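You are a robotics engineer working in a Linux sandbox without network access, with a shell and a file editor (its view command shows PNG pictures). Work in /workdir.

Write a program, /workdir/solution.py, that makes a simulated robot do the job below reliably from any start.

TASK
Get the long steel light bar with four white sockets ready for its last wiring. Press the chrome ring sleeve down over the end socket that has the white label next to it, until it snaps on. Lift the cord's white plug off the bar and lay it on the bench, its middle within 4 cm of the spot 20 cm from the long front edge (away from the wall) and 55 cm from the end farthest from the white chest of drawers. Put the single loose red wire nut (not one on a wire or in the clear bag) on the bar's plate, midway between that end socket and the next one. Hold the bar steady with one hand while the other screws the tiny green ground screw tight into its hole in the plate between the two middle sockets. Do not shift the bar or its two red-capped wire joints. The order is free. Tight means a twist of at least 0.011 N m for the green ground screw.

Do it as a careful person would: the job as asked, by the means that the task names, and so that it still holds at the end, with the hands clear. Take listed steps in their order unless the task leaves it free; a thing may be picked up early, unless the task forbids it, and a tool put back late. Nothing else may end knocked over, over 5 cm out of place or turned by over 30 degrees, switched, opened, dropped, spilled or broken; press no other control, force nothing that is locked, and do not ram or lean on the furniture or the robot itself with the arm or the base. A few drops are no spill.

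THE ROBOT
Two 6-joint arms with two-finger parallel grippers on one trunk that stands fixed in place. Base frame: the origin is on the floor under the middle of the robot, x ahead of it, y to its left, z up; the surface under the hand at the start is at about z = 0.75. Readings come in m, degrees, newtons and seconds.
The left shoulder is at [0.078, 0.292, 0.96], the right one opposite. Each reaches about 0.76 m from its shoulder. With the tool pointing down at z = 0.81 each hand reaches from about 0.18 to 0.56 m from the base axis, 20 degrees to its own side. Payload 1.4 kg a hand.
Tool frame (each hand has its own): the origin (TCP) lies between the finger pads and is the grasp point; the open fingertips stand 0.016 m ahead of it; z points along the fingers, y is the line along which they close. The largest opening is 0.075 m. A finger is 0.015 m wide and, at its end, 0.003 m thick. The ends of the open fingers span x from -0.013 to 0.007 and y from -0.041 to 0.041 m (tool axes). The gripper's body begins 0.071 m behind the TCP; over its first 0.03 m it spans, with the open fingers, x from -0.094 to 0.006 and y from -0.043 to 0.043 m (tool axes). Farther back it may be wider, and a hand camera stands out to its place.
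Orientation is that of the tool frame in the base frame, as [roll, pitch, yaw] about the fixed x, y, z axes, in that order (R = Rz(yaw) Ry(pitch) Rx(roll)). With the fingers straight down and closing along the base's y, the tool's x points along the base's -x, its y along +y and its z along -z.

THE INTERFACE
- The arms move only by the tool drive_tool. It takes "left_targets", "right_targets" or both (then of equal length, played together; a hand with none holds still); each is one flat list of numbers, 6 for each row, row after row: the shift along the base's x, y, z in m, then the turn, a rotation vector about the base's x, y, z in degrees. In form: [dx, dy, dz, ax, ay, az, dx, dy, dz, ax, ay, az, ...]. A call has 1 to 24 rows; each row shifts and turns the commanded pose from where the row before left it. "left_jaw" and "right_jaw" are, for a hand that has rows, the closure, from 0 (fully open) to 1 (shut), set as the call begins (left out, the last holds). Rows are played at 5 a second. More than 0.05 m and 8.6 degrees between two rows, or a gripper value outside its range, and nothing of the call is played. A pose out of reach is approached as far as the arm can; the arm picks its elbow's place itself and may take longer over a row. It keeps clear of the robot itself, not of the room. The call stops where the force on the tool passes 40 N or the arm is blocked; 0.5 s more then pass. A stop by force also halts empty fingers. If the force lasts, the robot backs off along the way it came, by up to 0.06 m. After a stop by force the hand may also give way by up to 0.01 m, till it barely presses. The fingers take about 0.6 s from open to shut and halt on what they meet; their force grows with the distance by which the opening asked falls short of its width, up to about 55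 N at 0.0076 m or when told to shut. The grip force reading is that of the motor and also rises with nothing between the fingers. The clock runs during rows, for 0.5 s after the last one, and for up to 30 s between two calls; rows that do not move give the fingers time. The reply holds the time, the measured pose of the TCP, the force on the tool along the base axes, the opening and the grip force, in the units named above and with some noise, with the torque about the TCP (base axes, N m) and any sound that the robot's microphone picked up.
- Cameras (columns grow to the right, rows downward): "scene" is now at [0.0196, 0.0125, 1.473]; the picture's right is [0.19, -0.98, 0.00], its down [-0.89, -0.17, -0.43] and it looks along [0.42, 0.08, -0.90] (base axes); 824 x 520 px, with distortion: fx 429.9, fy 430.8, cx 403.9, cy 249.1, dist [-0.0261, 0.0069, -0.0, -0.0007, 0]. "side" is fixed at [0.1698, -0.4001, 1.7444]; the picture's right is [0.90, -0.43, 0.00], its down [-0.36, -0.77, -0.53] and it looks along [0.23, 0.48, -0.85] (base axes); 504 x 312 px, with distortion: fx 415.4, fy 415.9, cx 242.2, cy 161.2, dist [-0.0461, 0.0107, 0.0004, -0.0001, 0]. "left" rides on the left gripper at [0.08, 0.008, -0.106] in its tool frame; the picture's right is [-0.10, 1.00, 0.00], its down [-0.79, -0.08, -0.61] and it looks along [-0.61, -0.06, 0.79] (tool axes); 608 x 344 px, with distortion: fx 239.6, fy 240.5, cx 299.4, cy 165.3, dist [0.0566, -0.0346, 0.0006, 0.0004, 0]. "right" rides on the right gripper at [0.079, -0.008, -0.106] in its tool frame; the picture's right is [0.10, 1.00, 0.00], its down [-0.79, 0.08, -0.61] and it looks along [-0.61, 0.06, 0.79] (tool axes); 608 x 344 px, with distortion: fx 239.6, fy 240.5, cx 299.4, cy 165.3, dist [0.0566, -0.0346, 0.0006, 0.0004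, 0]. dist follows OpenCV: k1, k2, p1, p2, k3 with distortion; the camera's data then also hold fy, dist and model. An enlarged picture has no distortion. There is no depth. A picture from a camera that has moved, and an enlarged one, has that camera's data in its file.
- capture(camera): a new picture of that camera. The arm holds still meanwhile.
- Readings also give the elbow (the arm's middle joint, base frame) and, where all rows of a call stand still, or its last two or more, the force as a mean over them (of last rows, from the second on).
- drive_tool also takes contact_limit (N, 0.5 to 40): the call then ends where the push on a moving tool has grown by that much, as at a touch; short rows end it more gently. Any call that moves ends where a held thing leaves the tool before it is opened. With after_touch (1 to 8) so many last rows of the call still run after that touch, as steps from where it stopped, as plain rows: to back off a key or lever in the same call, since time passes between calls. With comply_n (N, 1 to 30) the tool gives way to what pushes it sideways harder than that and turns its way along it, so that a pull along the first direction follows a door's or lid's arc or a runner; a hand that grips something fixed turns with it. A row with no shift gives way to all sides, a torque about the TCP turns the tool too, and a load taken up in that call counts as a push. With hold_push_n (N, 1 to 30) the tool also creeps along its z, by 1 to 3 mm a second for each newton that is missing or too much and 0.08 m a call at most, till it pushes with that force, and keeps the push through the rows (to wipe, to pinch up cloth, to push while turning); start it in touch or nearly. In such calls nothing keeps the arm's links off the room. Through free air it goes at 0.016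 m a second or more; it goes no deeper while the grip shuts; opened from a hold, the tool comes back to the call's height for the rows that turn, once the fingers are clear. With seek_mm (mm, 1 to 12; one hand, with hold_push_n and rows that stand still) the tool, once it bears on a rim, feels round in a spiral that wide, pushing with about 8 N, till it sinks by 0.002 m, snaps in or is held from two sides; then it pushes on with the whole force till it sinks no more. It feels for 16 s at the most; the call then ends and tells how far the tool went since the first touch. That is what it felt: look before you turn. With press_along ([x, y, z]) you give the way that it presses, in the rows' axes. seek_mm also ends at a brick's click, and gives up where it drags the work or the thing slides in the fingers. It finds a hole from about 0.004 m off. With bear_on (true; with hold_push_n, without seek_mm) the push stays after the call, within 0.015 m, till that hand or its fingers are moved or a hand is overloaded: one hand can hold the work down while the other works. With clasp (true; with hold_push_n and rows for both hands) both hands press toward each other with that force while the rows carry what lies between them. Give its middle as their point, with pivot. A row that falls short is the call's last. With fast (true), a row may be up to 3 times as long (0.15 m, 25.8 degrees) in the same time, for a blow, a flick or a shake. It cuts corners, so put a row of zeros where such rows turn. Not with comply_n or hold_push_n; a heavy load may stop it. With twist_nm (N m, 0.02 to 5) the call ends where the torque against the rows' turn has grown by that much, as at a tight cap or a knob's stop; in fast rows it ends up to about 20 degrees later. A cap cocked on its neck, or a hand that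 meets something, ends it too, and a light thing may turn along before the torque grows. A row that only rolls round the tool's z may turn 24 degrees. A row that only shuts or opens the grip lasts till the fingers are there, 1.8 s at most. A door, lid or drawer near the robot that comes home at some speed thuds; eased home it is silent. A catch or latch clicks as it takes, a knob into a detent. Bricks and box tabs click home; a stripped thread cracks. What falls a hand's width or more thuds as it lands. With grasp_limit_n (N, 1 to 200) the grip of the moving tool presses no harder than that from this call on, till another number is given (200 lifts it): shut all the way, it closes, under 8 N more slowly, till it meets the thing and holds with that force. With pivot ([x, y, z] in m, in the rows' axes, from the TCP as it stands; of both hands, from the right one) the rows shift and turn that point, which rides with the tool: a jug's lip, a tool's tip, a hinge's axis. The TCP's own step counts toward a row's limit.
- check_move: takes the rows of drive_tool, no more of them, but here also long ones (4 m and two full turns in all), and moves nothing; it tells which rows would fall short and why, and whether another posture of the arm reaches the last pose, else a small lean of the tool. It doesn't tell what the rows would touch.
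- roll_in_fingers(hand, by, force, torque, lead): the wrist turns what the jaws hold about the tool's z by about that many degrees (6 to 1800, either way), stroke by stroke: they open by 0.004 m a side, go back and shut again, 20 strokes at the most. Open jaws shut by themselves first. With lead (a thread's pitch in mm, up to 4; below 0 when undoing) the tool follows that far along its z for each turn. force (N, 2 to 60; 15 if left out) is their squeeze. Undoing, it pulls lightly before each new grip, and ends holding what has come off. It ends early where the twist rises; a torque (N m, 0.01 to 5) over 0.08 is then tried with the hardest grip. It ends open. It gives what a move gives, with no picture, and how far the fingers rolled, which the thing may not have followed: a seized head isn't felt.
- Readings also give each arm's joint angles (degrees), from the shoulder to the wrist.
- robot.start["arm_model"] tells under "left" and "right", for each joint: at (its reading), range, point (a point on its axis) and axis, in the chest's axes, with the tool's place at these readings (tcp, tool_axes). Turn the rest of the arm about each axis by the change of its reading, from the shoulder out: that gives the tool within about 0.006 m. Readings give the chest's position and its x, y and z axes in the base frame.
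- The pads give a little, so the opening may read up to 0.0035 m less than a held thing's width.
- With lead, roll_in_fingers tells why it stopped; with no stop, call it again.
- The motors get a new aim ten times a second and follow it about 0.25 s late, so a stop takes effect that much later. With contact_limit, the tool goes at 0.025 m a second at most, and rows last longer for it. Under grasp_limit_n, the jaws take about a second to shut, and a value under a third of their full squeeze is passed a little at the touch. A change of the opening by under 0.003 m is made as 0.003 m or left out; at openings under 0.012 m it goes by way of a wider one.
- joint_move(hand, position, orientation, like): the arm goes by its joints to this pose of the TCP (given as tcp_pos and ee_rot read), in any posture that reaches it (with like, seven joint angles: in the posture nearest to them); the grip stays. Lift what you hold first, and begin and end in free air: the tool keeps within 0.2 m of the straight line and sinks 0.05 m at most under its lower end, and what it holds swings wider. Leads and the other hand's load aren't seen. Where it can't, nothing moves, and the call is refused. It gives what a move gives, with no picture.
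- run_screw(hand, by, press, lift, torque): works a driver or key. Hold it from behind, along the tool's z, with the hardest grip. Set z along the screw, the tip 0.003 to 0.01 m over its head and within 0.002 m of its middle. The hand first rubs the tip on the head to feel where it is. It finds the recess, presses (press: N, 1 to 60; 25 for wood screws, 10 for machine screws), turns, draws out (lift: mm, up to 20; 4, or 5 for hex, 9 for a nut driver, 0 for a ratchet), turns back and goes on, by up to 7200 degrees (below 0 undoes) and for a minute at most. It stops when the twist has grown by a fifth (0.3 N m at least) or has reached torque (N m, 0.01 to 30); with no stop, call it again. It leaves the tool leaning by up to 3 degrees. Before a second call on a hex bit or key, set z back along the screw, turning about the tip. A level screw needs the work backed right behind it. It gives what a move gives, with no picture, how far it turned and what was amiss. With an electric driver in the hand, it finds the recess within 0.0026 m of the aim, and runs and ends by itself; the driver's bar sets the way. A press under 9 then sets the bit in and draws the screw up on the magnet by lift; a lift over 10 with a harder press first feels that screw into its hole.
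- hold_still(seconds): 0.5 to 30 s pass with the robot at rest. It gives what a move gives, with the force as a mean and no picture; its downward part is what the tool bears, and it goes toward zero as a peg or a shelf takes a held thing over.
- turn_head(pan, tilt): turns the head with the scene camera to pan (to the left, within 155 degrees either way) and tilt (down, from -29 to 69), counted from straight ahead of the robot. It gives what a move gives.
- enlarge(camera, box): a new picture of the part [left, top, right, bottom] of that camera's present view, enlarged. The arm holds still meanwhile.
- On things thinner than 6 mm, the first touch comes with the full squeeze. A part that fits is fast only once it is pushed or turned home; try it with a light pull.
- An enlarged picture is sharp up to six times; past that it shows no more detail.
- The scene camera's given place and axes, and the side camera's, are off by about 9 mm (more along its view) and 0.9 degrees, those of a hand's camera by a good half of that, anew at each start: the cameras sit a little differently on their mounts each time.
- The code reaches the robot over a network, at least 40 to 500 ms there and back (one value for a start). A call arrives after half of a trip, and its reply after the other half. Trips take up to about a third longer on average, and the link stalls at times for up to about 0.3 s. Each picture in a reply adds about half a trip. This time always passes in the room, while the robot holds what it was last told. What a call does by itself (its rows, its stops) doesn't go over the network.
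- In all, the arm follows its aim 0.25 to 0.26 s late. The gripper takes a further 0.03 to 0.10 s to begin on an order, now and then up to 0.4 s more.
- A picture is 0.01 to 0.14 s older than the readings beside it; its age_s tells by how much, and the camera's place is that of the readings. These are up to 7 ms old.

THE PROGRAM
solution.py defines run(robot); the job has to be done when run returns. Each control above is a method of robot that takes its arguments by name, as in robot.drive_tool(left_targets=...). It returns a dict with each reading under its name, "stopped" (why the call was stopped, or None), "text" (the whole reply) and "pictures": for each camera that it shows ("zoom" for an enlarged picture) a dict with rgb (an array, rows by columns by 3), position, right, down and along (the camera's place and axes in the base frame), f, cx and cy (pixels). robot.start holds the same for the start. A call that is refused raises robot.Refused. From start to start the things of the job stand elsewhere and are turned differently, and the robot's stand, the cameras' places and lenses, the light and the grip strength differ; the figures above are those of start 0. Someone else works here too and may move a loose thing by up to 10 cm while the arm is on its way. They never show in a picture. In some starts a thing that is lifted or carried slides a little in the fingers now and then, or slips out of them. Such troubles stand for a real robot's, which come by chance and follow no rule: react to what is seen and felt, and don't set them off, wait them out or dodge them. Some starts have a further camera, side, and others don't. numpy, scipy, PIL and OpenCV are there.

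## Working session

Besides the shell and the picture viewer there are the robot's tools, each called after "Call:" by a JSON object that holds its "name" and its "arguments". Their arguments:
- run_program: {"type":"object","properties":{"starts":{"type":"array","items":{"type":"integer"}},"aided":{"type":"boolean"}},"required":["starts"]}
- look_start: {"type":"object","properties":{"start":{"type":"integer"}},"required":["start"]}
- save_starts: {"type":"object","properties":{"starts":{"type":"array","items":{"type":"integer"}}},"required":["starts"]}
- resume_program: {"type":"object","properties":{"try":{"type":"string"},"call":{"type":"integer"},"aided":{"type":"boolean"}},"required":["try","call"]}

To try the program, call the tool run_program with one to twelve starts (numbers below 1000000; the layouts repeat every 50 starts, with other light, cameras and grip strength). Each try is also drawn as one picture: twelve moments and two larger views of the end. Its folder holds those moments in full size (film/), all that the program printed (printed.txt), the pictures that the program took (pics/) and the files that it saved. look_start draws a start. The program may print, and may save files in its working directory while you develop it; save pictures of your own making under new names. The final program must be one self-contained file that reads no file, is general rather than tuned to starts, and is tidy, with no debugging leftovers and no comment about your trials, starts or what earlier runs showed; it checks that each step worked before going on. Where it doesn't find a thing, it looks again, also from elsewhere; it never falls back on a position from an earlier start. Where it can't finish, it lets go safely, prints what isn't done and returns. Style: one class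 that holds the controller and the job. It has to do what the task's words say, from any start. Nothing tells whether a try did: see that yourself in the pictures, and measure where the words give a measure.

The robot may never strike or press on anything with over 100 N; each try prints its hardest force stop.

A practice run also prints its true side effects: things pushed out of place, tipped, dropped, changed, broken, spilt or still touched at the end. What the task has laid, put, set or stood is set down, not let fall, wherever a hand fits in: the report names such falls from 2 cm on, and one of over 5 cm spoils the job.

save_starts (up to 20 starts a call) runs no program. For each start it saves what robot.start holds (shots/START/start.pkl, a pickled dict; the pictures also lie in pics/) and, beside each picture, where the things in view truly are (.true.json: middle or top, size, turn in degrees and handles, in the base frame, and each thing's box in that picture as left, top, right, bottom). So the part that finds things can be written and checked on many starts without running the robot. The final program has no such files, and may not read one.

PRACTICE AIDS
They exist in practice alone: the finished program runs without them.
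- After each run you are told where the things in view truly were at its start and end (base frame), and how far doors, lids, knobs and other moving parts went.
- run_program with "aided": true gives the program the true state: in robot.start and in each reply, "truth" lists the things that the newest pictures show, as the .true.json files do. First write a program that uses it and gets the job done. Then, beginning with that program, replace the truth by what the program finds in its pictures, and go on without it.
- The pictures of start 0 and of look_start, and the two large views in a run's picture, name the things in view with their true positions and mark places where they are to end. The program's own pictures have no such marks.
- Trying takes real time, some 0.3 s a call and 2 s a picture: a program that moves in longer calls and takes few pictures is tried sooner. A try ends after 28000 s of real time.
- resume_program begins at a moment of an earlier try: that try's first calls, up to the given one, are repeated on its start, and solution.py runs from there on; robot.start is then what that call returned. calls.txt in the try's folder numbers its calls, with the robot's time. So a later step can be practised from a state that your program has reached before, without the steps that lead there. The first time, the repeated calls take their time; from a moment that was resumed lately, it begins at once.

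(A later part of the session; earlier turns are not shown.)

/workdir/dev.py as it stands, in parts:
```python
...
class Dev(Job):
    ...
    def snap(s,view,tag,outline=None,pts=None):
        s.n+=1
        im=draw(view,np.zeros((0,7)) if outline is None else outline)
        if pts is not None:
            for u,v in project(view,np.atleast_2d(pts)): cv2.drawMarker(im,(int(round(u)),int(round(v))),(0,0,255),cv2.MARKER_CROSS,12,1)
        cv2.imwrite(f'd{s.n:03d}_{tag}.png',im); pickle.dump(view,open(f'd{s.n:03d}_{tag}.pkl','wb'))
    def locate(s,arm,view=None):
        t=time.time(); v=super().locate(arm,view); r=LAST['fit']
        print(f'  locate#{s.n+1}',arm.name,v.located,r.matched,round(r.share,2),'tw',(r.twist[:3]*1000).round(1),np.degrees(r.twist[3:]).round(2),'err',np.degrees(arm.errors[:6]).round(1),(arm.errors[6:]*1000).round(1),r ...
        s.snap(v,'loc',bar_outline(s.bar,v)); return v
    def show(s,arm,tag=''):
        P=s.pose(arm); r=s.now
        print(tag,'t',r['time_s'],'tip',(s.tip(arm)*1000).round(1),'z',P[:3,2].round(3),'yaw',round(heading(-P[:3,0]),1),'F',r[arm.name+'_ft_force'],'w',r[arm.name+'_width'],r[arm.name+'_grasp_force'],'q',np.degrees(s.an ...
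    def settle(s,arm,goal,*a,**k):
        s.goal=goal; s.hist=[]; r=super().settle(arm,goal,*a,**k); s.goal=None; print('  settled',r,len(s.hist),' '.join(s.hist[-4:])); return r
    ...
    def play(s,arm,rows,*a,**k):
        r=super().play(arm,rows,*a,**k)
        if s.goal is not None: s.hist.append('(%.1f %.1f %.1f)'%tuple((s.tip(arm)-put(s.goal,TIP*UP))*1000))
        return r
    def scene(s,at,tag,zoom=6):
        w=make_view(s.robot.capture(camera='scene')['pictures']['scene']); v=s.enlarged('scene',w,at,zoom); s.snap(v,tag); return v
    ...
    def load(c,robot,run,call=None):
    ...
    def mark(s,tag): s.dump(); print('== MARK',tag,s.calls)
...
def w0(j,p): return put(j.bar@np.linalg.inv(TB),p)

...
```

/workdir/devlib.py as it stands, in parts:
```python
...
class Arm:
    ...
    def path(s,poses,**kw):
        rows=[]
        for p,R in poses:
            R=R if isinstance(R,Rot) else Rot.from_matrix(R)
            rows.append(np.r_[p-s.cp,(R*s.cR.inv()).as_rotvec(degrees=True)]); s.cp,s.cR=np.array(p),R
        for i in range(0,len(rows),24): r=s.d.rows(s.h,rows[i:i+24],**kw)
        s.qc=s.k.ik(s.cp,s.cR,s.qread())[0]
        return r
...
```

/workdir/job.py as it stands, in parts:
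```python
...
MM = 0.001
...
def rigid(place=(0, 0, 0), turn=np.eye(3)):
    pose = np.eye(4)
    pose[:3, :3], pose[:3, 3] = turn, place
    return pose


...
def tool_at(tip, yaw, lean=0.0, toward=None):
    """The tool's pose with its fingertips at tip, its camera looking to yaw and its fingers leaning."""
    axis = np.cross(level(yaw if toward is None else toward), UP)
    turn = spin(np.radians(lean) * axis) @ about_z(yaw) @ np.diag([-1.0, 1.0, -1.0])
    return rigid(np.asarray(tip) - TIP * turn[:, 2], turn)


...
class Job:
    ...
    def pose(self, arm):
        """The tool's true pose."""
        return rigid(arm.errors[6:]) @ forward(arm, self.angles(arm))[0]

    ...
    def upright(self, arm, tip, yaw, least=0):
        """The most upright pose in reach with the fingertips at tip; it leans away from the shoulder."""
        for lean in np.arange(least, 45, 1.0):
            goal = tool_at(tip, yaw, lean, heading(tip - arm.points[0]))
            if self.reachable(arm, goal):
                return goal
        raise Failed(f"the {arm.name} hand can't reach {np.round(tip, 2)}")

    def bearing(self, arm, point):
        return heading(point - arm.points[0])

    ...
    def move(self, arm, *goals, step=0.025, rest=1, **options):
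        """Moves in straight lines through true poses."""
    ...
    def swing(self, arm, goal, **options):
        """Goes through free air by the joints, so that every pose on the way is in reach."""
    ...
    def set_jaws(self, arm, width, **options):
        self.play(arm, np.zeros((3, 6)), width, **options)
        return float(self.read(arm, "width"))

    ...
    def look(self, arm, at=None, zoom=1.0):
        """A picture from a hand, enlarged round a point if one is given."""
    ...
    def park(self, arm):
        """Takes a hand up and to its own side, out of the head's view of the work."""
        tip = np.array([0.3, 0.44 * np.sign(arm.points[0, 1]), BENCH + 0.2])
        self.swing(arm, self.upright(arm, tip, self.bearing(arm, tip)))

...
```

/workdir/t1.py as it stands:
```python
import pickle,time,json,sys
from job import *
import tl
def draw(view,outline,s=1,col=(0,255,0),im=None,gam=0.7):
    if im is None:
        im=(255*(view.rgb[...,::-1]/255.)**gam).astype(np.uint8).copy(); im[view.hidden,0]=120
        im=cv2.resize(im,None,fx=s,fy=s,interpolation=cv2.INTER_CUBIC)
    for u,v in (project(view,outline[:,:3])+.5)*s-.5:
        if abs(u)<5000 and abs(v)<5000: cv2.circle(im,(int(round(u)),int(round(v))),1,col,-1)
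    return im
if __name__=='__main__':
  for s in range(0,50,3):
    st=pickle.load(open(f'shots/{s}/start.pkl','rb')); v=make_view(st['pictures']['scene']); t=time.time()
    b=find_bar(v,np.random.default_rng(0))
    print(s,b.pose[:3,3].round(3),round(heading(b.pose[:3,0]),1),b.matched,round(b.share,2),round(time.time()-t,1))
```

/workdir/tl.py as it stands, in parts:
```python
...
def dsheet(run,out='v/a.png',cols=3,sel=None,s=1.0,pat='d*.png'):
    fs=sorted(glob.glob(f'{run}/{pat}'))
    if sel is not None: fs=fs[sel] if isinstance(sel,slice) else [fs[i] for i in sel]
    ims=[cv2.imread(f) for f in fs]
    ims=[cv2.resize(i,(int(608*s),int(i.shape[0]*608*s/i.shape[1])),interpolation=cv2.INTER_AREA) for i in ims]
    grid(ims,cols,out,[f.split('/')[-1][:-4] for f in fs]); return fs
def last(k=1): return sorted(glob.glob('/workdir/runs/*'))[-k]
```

Call:
{"name": "resume_program", "arguments": {"try": "runs/013_start0", "call": 13}}

```text
start 0: the program ran to its end; ended at 68 s after 20 calls; force stops 0; side effects: none; picture: runs/031_start0/film.png
truly, at the start (base frame, m): fourth lampholder middle [0.529, -0.147, 0.767], turned to 0.0 degrees (shut -2.0, open 2.0); extension cord plug middle [0.506, -0.038, 0.76], turned -121.0 degrees; bench top top [0.46, -0.11, 0.75], turned -90.0 degrees; spare wire nut middle [0.312, -0.083, 0.762], turned -38.0 degrees; light bar last gap top [0.514, -0.076, 0.752], turned -84.0 degrees; vanity light bar middle [0.507, 0.069, 0.76], turned -84.0 degrees; wire nut middle [0.428, 0.068, 0.757], turned -127.0 degrees; black wire splice middle [0.437, 0.062, 0.757], turned -127.0 degrees; wire nut middle [0.418, 0.044, 0.757], turned -152.0 degrees; white wire splice middle [0.423, 0.035, 0.757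], turned -152.0 degrees; second lampholder middle [0.499, 0.142, 0.767], turned to 0.0 degrees (shut -2.0, open 2.0); white lead middle [0.494, 0.016, 0.78]; black lead middle [0.501, 0.012, 0.784]; live cord tail middle [0.447, 0.001, 0.753]; plug-in lampholder middle [0.49, -0.645, 0.803], turned -90.0 degrees; neutral cord tail middle [0.431, -0.015, 0.753]
truly, at the end (base frame, m): fourth lampholder middle [0.529, -0.147, 0.767], turned to 0.0 degrees (shut -2.0, open 2.0); extension cord plug middle [0.506, -0.038, 0.76], turned -121.0 degrees; bench top top [0.46, -0.11, 0.75], turned -90.0 degrees; spare wire nut middle [0.312, -0.083, 0.762], turned -38.0 degrees; light bar last gap top [0.514, -0.076, 0.752], turned -84.0 degrees; vanity light bar middle [0.507, 0.069, 0.76], turned -84.0 degrees; globe bulb middle [0.473, 0.451, 0.791], turned -92.0 degrees; blister pack lid middle [0.509, 0.421, 0.812], turned -2.0 degrees; globe bulb middle [0.509, 0.391, 0.791], turned 88.0 degrees; bulb blister pack middle [0.509, 0.421, 0.771], turned -2.0 degrees; first lampholder middle [0.485, 0.286, 0.767], turned to 0.0 degrees (shut -2.0, open 2.0); plug-in lampholder middle [0.49, -0.645, 0.803], turned -90.0 degrees; outlet tester middle [0.578, -0.441, 0.763], turned -107.0 degrees; test button middle [0.5, -0.684, 0.792], slid to -0.0 (shut 0.0, open 0.003); battery cap middle [0.574, -0.527, 0.759], turned 99.0 degrees; voltage pen middle [0.585, -0.6, 0.759], turned 99.0 degrees
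truly, parts that move: fourth lampholder turns from -2 (shut) to 2 (open) degrees: 0 at the start, 0 to 0 on the way, 0 at the end; second lampholder turns from -2 (shut) to 2 (open) degrees: 0 at the start, 0 to 0 on the way, 0 at the end; first lampholder turns from -2 (shut) to 2 (open) degrees: 0 at the start, 0 to 0 on the way, 0 at the end; third lampholder turns from -2 (shut) to 2 (open) degrees: 0 at the start, 0 to 0 on the way, 0 at the end; test button slides from 0 (shut) to 3 (open) mm: -0 at the start, -0 to -0 on the way, -0 at the end; desk lamp arm turns from 0 (shut) to 40 (open) degrees: -0 at the start, -0 to -0 on the way, -0 at the end
  locate#3 left True 183 0.71 tw [-2.3 -1.9  3.2] [-0.4  -0.34 -0.05] err [-1.6 -0.2 -0.  -0.7  0.4 -3.5] [ 1.3  0.5 -2.3] 1.5
  locate#5 left True 161 0.69 tw [ 0.2 -0.3  0.7] [ 0.11 -0.01 -0.02] err [-1.5 -0.1 -0.1 -0.8  0.3 -3.4] [ 1.4  1.8 -2.4] 1.2
  locate#7 right True 180 0.67 tw [-2.4  0.7 -0.9] [ 0.13 -0.06 -0.07] err [ 1.1  0.3 -0.2  0.1  1.  -4.6] [17.1  9.8  1.6] 1.8
  locate#9 right True 237 0.53 tw [ 0.1 -0.4  1.5] [-0.25 -0.01  0.17] err [ 1.2  0.4 -0.2 -0.1  0.9 -4.3] [17.   9.1  0.7] 1.7
  locate#11 right False 196 0.43 tw [ 0.7  1.4 -1.2] [-0.08  0.02 -0.4 ] err [ 1.2  0.4 -0.2 -0.1  0.9 -4.3] [17.   9.1  0.7] 2.1
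== MARK end 33
```

```bash
cd /workdir; python -c "
import tl
print(tl.dsheet(tl.last(),cols=2,pat='d*_[pl][le]*.png',s=1.1))"
```

```text
['/workdir/runs/031_start0/d004_plug.png', '/workdir/runs/031_start0/d006_plug.png', '/workdir/runs/031_start0/d008_plug.png', '/workdir/runs/031_start0/d010_plug.png', '/workdir/runs/031_start0/d012_plug.png', '/workdir/runs/031_start0/d013_leads.png']
```

View /workdir/v/a.png

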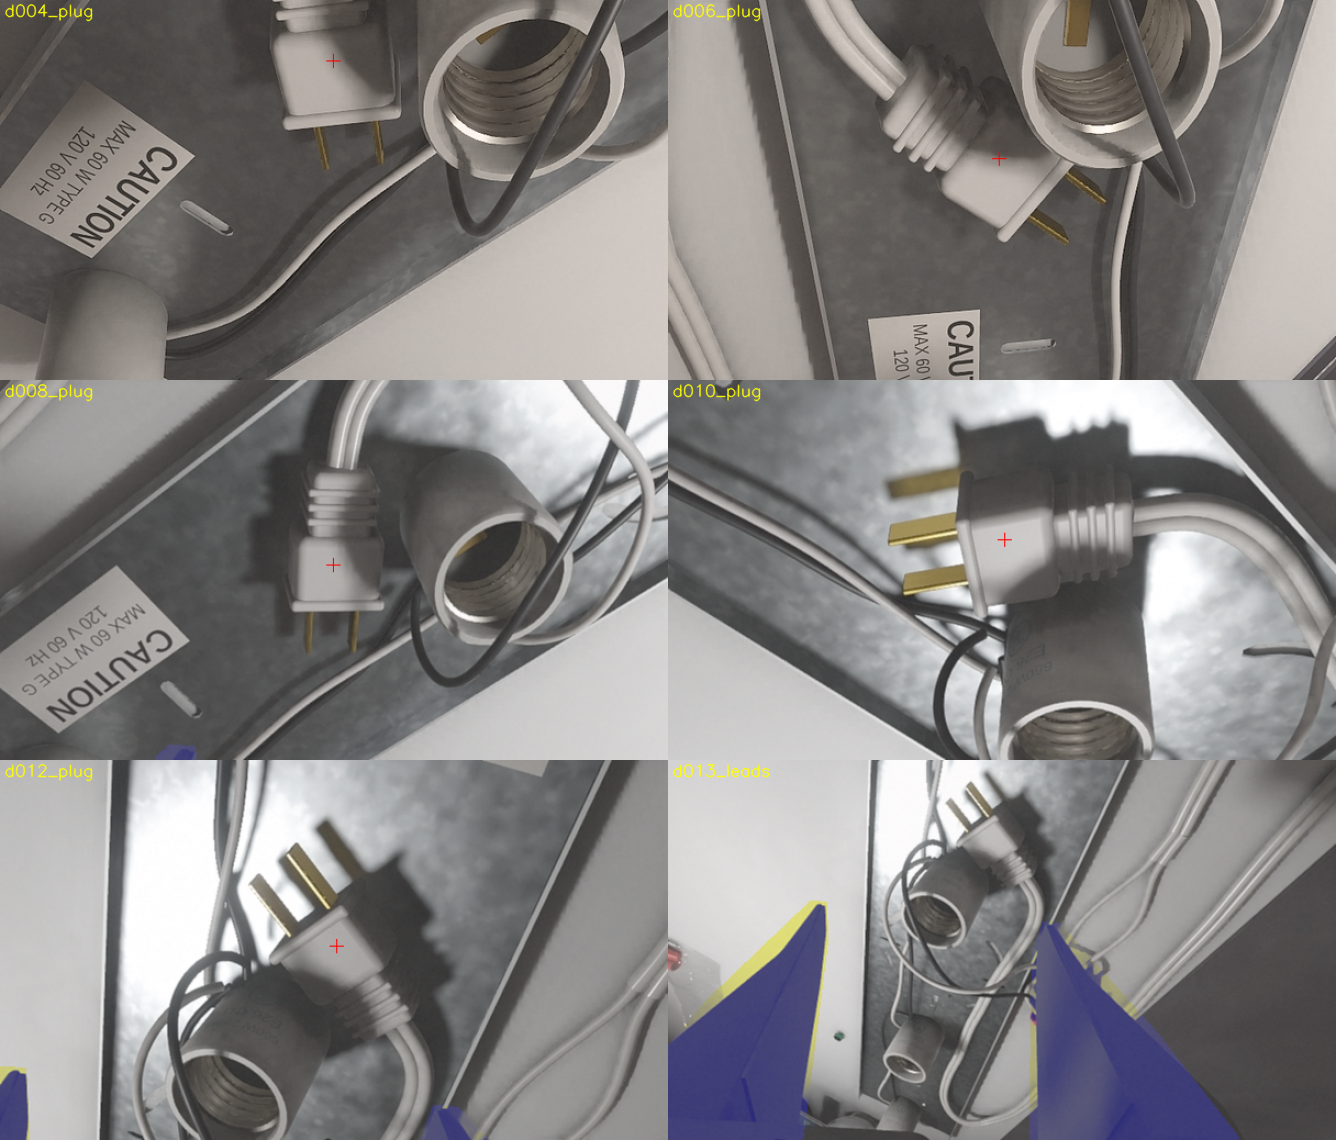

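```bash
cd /workdir; cat > t7.py <<'E'
import pickle
from job import *
st=pickle.load(open('shots/0/start.pkl','rb')); j=Job(Record(start=st)); L,R=j.left,j.right
def lean(arm,p,yaw):
    try: return round(np.degrees(np.arccos(-j.upright(arm,np.array(p),yaw)[2,2])))
    except Failed: return -1
if __name__=='__main__':
  print(L.points[0],R.points[0],np.degrees(L.limits).round())
  for sh in ((0,0),(0,-.05),(0,.05),(.05,0),(.05,.05)):
    o=np.r_[sh,0]; p=o+[.506,-.038,.758]; g=o+[.312,.195,.757]
    print(sh,'plug L',lean(L,p,-31),'R',lean(R,p,-31),round(j.bearing(R,p)),'| goal R',round(j.bearing(R,g)),[lean(R,g,y) for y in (-31,0,60,120,150)],'L',round(j.bearing(L,g)),[lean(L,g,y) for y in (-120,-31,60)],
      '| slack L',lean(L,o+[.44,-.16,.80],-50),'| nut goal R',[lean(R,o+[.52,-.076,.765],y) for y in (-84,-40,6,50,96)])
E
python t7.py
```

```text
[0.06006  0.299788 0.9193  ] [ 0.05994  -0.300212  0.9193  ] [[-148.  173.]
 [ -88.  118.]
 [   2.  175.]
 [ -88.   88.]
 [   2.  178.]
 [-118.  118.]]
(0, 0) plug L 16 R 2 30 | goal R 63 [5, 10, 15, 11, 6] L -23 [0, 0, 0] | slack L 26 | nut goal R [0, 0, 5, 5, 0]
(0, -0.05) plug L 23 R 0 25 | goal R 60 [0, 1, 6, 1, 0] L -32 [0, 0, 0] | slack L 34 | nut goal R [0, 0, 1, 0, 0]
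(0, 0.05) plug L 10 R 7 35 | goal R 65 [15, 20, 25, 21, 17] L -12 [0, 0, 0] | slack L 17 | nut goal R [0, 5, 10, 11, 6]
(0.05, 0) plug L 25 R 12 28 | goal R 59 [11, 16, 21, 16, 11] L -19 [0, 0, 0] | slack L 33 | nut goal R [3, 11, 15, 15, 9]
(0.05, 0.05) plug L 19 R 17 32 | goal R 61 [21, 26, 30, 26, 21] L -10 [0, 0, 0] | slack L 25 | nut goal R [8, 15, 20, 20, 15]
```

```bash
cd /workdir; cat >> dev.py <<'E'
def wires(j,cam='scene'):
    r=j.robot.capture(camera=cam); out=[]
    for t in r.get('truth',[]):
        if t['name'] in('wire nut','extension cord plug','vanity light bar','split cord end','spare wire nut'): out.append(f"{t['name'][-6:]} {t['centre']} {t.get('yaw')} {t.get('tilt')}")
    return '; '.join(sorted(out))
E
cat > solution.py <<'E'
import sys
sys.path.insert(0,'/workdir')
from dev import *
def run(robot):
    j=Dev.load(robot,31,33); L=j.left; R=j.right
    p=w0(j,[0.506,-0.038,0.7555]); yaw=-31
    G=tool_at(p,yaw,15,50); up=-G[:3,2]
    j.swing(R,rigid(.07*up)@G,width=.034); j.locate(R)
    j.move(R,rigid(.025*up)@G,step=.008); j.locate(R)
    j.settle(R,rigid(.015*up)@G,1.2*MM,3*MM); j.locate(R)
    j.settle(R,G,1.5*MM,2*MM); j.snap(j.look(R,p,2),'plug')
    j.play(R,np.zeros((6,6)),0,grasp_limit_n=20); j.show(R); j.snap(j.look(R,p,2),'plug')
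    j.move(R,rigid(.03*up)@G,step=.008); j.show(R); j.snap(j.look(R,p,2),'plug'); print(wires(j))
    j.mark('lifted')
    for q,y in (([.49,-.04,.83],-20),([.46,.03,.84],10),([.41,.10,.83],40),([.36,.15,.81],60),([.312,.195,.78],60),([.312,.195,.757],60)):
        j.move(R,j.upright(R,w0(j,q),y,15),step=.012); print(wires(j)); j.scene(w0(j,[.42,.09,.75]),'scene',2.6)
    j.set_jaws(R,.045); j.move(R,rigid([0,-.02,.06])@j.pose(R),step=.012); j.park(R); print(wires(j)); j.scene(w0(j,[.42,.09,.75]),'scene',2.6)
E
```

```text
(no output)
```

Call:
{"name": "resume_program", "arguments": {"try": "runs/031_start0", "call": 33, "aided": true}}

```text
start 0: the program ran to its end; ended at 145 s after 59 calls; force stops 0; side effects: none; picture: runs/032_start0/film.png
truly, at the start (base frame, m): fourth lampholder middle [0.529, -0.147, 0.767], turned to 0.0 degrees (shut -2.0, open 2.0); extension cord plug middle [0.506, -0.038, 0.76], turned -121.0 degrees; bench top top [0.46, -0.11, 0.75], turned -90.0 degrees; spare wire nut middle [0.312, -0.083, 0.762], turned -38.0 degrees; light bar last gap top [0.514, -0.076, 0.752], turned -84.0 degrees; vanity light bar middle [0.507, 0.069, 0.76], turned -84.0 degrees; wire nut middle [0.428, 0.068, 0.757], turned -127.0 degrees; black wire splice middle [0.437, 0.062, 0.757], turned -127.0 degrees; wire nut middle [0.418, 0.044, 0.757], turned -152.0 degrees; white wire splice middle [0.423, 0.035, 0.757], turned -152.0 degrees; second lampholder middle [0.499, 0.142, 0.767], turned to 0.0 degrees (shut -2.0, open 2.0); white lead middle [0.494, 0.016, 0.78]; black lead middle [0.501, 0.012, 0.784]; live cord tail middle [0.447, 0.001, 0.753]; plug-in lampholder middle [0.49, -0.645, 0.803], turned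 -90.0 degrees; neutral cord tail middle [0.431, -0.015, 0.753]
truly, at the end (base frame, m): fourth lampholder middle [0.53, -0.146, 0.767], turned to 0.0 degrees (shut -2.0, open 2.0); extension cord plug middle [0.335, 0.163, 0.763], turned -33.0 degrees; bench top top [0.46, -0.11, 0.75], turned -90.0 degrees; spare wire nut middle [0.312, -0.083, 0.762], turned -38.0 degrees; light bar last gap top [0.515, -0.075, 0.752], turned -84.0 degrees; vanity light bar middle [0.507, 0.07, 0.76], turned -84.0 degrees; globe bulb middle [0.473, 0.451, 0.791], turned -92.0 degrees; blister pack lid middle [0.509, 0.421, 0.812], turned -2.0 degrees; globe bulb middle [0.509, 0.391, 0.791], turned 88.0 degrees; bulb blister pack middle [0.509, 0.421, 0.771], turned -2.0 degrees; first lampholder middle [0.484, 0.287, 0.767], turned to 0.0 degrees (shut -2.0, open 2.0); plug-in lampholder middle [0.49, -0.645, 0.803], turned -90.0 degrees; outlet tester middle [0.578, -0.441, 0.763], turned -107.0 degrees; battery cap middle [0.574, -0.527, 0.759], turned 99.0 degrees; voltage pen middle [0.585, -0.6, 0.759], turned 99.0 degrees; wire nut middle [0.454, 0.106, 0.784], turned -159.0 degrees
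truly, parts that move: fourth lampholder turns from -2 (shut) to 2 (open) degrees: 0 at the start, 0 to 0 on the way, 0 at the end; second lampholder turns from -2 (shut) to 2 (open) degrees: 0 at the start, 0 to 0 on the way, 0 at the end; first lampholder turns from -2 (shut) to 2 (open) degrees: 0 at the start, 0 to 0 on the way, 0 at the end; third lampholder turns from -2 (shut) to 2 (open) degrees: 0 at the start, 0 to 0 on the way, 0 at the end; test button slides from 0 (shut) to 3 (open) mm: -0 at the start, -0 to -0 on the way, -0 at the end; reset button slides from 0 (shut) to 3 (open) mm: -0 at the start, -0 to -0 on the way, -0 at the end
] [18.   7.9  2. ] 1.4
  locate#16 right True 168 0.65 tw [-0.6  0.6  0.2] [ 0.15 -0.06  0.15] err [ 1.4  0.2 -0.2  0.2  1.2 -4.3] [19.2  7.2  1.2] 1.2
  settled True 7 (1.3 0.1 1.4) (1.8 1.6 1.3) (0.9 1.1 -0.8) (-0.6 0.6 -2.4)
  locate#17 right True 150 0.64 tw [0.  0.4 0.2] [ 0.06 -0.02  0.08] err [ 1.4  0.2 -0.1  0.2  1.3 -4.3] [19.2  7.   1.3] 1.4
  settled True 10 (-1.2 -1.1 2.1) (-1.1 -1.1 2.0) (-0.8 -0.9 2.1) (-0.9 -0.9 1.9)
 t 108.3 tip [528.  -21.5 757.7] z [ 0.174  0.203 -0.964] yaw -31.6 F [-5.9, -4.0, 4.7] w 0.0247 16.5 q [25. 59. 65. 41. 84. 57.] None
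 t 110.5 tip [517.1 -27.5 761.6] z [ 0.168  0.195 -0.966] yaw -31.6 F [3.9, 0.9, -2.1] w 0.0238 15.9 q [25. 56. 70. 40. 84. 57.] None
d plug [0.499, -0.039, 0.762] -122.0 90; ht bar [0.507, 0.07, 0.76] -84.0 0; rd end [0.438, -0.062, 0.752] -90.0 0; re nut [0.312, -0.083, 0.762] -38.0 0; re nut [0.418, 0.044, 0.757] -152.0 90; re nut [0.428, 0.068, 0.757] -127.0 90
== MARK lifted 61
d plug [0.483, -0.042, 0.826] -112.0 96; ht bar [0.507, 0.07, 0.76] -84.0 0; rd end [0.432, -0.065, 0.769] -87.0 15; re nut [0.312, -0.083, 0.762] -38.0 0; re nut [0.404, 0.034, 0.806] -144.0 79; re nut [0.418, 0.064, 0.778] -124.0 84
d plug [0.463, 0.03, 0.853] -82.0 102; ht bar [0.507, 0.07, 0.76] -84.0 0; rd end [0.42, -0.028, 0.789] -93.0 21; re nut [0.312, -0.083, 0.762] -38.0 0; re nut [0.421, 0.079, 0.814] -166.0 84; re nut [0.442, 0.1, 0.788] -150.0 71
d plug [0.412, 0.096, 0.832] -54.0 103; ht bar [0.507, 0.07, 0.76] -84.0 0; rd end [0.403, -0.011, 0.771] -91.0 24; re nut [0.312, -0.083, 0.762] -38.0 0; re nut [0.41, 0.096, 0.795] -169.0 81; re nut [0.444, 0.103, 0.787] -157.0 62
d plug [0.362, 0.148, 0.808] -34.0 102; ht bar [0.507, 0.07, 0.76] -84.0 0; rd end [0.408, 0.0, 0.757] -89.0 15; re nut [0.312, -0.083, 0.762] -38.0 0; re nut [0.42, 0.105, 0.775] -178.0 84; re nut [0.451, 0.106, 0.794] -165.0 55
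d plug [0.313, 0.186, 0.768] -29.0 91; ht bar [0.507, 0.07, 0.76] -84.0 0; rd end [0.404, 0.005, 0.753] -85.0 9; re nut [0.312, -0.083, 0.762] -38.0 0; re nut [0.416, 0.108, 0.765] -179.0 86; re nut [0.445, 0.102, 0.79] -164.0 54
d plug [0.315, 0.193, 0.767] -29.0 93; ht bar [0.507, 0.07, 0.76] -84.0 0; rd end [0.405, 0.005, 0.753] -85.0 10; re nut [0.312, -0.083, 0.762] -38.0 0; re nut [0.415, 0.109, 0.765] -180.0 87; re nut [0.445, 0.102, 0.789] -164.0 54
d plug [0.335, 0.163, 0.763] -33.0 90; ht bar [0.507, 0.07, 0.76] -84.0 0; re nut [0.312, -0.083, 0.762] -38.0 0; re nut [0.454, 0.106, 0.784] -159.0 67
```

```bash
cd /workdir; python -c "
import tl
print(len(tl.dsheet(tl.last(),cols=3,pat='d*_[ps][lc]*.png',s=.8,sel=[0,1,2,3,4,5,6,8,9])))"
```

```text
9
```

View /workdir/v/a.png

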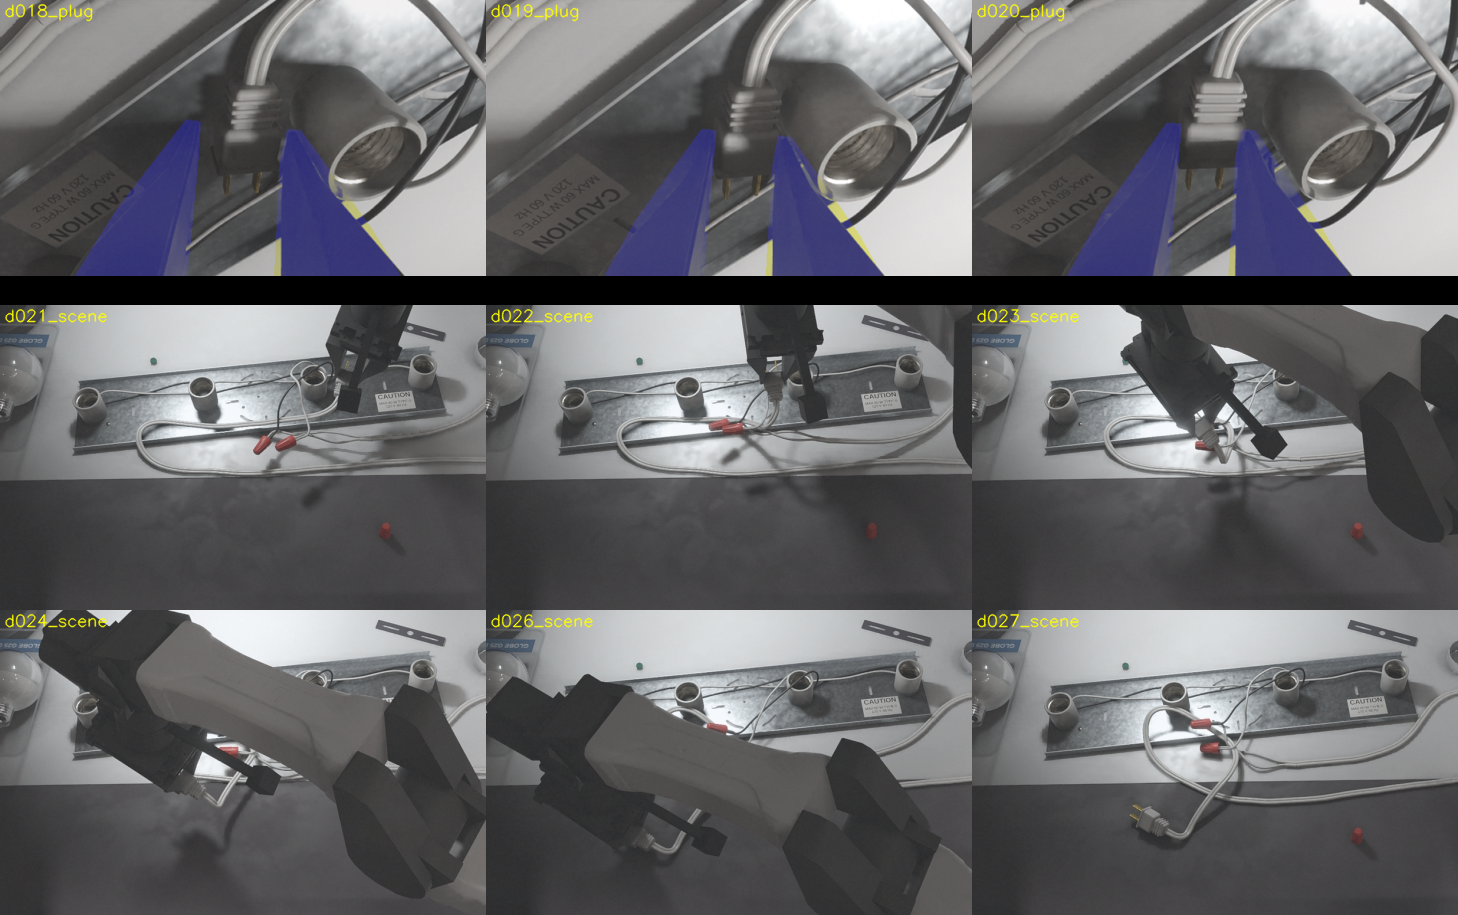

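```bash
cd /workdir
cat > solution.py <<'E'
import sys
sys.path.insert(0,'/workdir')
from dev import *
def run(robot):
    j=Dev.load(robot,32,61); L=j.left; R=j.right
    def go(q,y,lean=None):
        P=j.upright(R,w0(j,q),y) if lean is None else tool_at(w0(j,q),y,lean,y+81)
        j.move(R,P,step=.01); print(q,wires(j).replace('ht bar','')[:0],[(t['centre'],t.get('yaw')) for t in j.robot.capture(camera='scene')['truth'] if t['name'] in('wire nut','extension cord plug')])
    def pic(): j.scene(w0(j,[.42,-.03,.75]),'scene',1.9)
    go([.485,-.055,.773],-50,15); go([.468,-.10,.778],-78,15); go([.455,-.17,.785],-90,15); pic(); go([.445,-.25,.78],-94,8); go([.445,-.25,.752],-94,8)
    j.set_jaws(R,.04); j.move(R,rigid([0,0,.07])@j.pose(R),step=.012); j.park(R); pic()
    j.mark('stage1')
E
```

```text
(no output)
```

Call:
{"name": "resume_program", "arguments": {"try": "runs/032_start0", "call": 61, "aided": true}}

```text
start 0: the program ran to its end; ended at 141 s after 23 calls; force stops 0; side effects: none; picture: runs/033_start0/film.png
truly, at the start (base frame, m): fourth lampholder middle [0.529, -0.147, 0.767], turned to 0.0 degrees (shut -2.0, open 2.0); extension cord plug middle [0.506, -0.038, 0.76], turned -121.0 degrees; bench top top [0.46, -0.11, 0.75], turned -90.0 degrees; spare wire nut middle [0.312, -0.083, 0.762], turned -38.0 degrees; light bar last gap top [0.514, -0.076, 0.752], turned -84.0 degrees; vanity light bar middle [0.507, 0.069, 0.76], turned -84.0 degrees; wire nut middle [0.428, 0.068, 0.757], turned -127.0 degrees; black wire splice middle [0.437, 0.062, 0.757], turned -127.0 degrees; wire nut middle [0.418, 0.044, 0.757], turned -152.0 degrees; white wire splice middle [0.423, 0.035, 0.757], turned -152.0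 degrees; second lampholder middle [0.499, 0.142, 0.767], turned to 0.0 degrees (shut -2.0, open 2.0); white lead middle [0.494, 0.016, 0.78]; black lead middle [0.501, 0.012, 0.784]; live cord tail middle [0.447, 0.001, 0.753]; plug-in lampholder middle [0.49, -0.645, 0.803], turned -90.0 degrees; neutral cord tail middle [0.431, -0.015, 0.753]
truly, at the end (base frame, m): fourth lampholder middle [0.53, -0.146, 0.767], turned to 0.0 degrees (shut -2.0, open 2.0); extension cord plug middle [0.445, -0.234, 0.758], turned -159.0 degrees; bench top top [0.46, -0.11, 0.75], turned -90.0 degrees; spare wire nut middle [0.312, -0.083, 0.762], turned -38.0 degrees; light bar last gap top [0.515, -0.075, 0.752], turned -84.0 degrees; vanity light bar middle [0.507, 0.07, 0.76], turned -84.0 degrees; globe bulb middle [0.473, 0.451, 0.791], turned -92.0 degrees; blister pack lid middle [0.509, 0.421, 0.812], turned -2.0 degrees; globe bulb middle [0.509, 0.391, 0.791], turned 88.0 degrees; bulb blister pack middle [0.509, 0.421, 0.771], turned -2.0 degrees; first lampholder middle [0.484, 0.287, 0.767], turned to 0.0 degrees (shut -2.0, open 2.0); plug-in lampholder middle [0.49, -0.645, 0.803], turned -90.0 degrees; outlet tester middle [0.578, -0.441, 0.763], turned -107.0 degrees; battery cap middle [0.574, -0.527, 0.759], turned 99.0 degrees; voltage pen middle [0.585, -0.6, 0.759], turned 99.0 degrees; second lampholder middle [0.5, 0.142, 0.767], turned to 0.0 degrees (shut -2.0, open 2.0)
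truly, parts that move: fourth lampholder turns from -2 (shut) to 2 (open) degrees: 0 at the start, 0 to 0 on the way, 0 at the end; second lampholder turns from -2 (shut) to 2 (open) degrees: 0 at the start, 0 to 0 on the way, 0 at the end; first lampholder turns from -2 (shut) to 2 (open) degrees: 0 at the start, 0 to 0 on the way, 0 at the end; test button slides from 0 (shut) to 3 (open) mm: -0 at the start, -0 to -0 on the way, -0 at the end; third lampholder turns from -2 (shut) to 2 (open) degrees: 0 at the start, 0 to 0 on the way, 0 at the end
[0.485, -0.055, 0.773]  [([0.478, -0.054, 0.775], -140.0), ([0.418, 0.044, 0.757], -152.0), ([0.428, 0.068, 0.757], -127.0)]
[0.468, -0.1, 0.778]  [([0.467, -0.09, 0.778], -168.0), ([0.419, 0.044, 0.757], -152.0), ([0.428, 0.068, 0.757], -127.0)]
[0.455, -0.17, 0.785]  [([0.453, -0.163, 0.79], 180.0), ([0.419, 0.044, 0.757], -152.0)]
[0.445, -0.25, 0.78]  [([0.451, -0.243, 0.787], 175.0)]
[0.445, -0.25, 0.752]  [([0.448, -0.242, 0.758], 175.0)]
== MARK stage1 84
```

```bash
cd /workdir; python -c "
import tl
print(len(tl.dsheet(tl.last(),cols=2,pat='d*_[ps][lc]*.png',s=1.2)))"
```

```text
2
```

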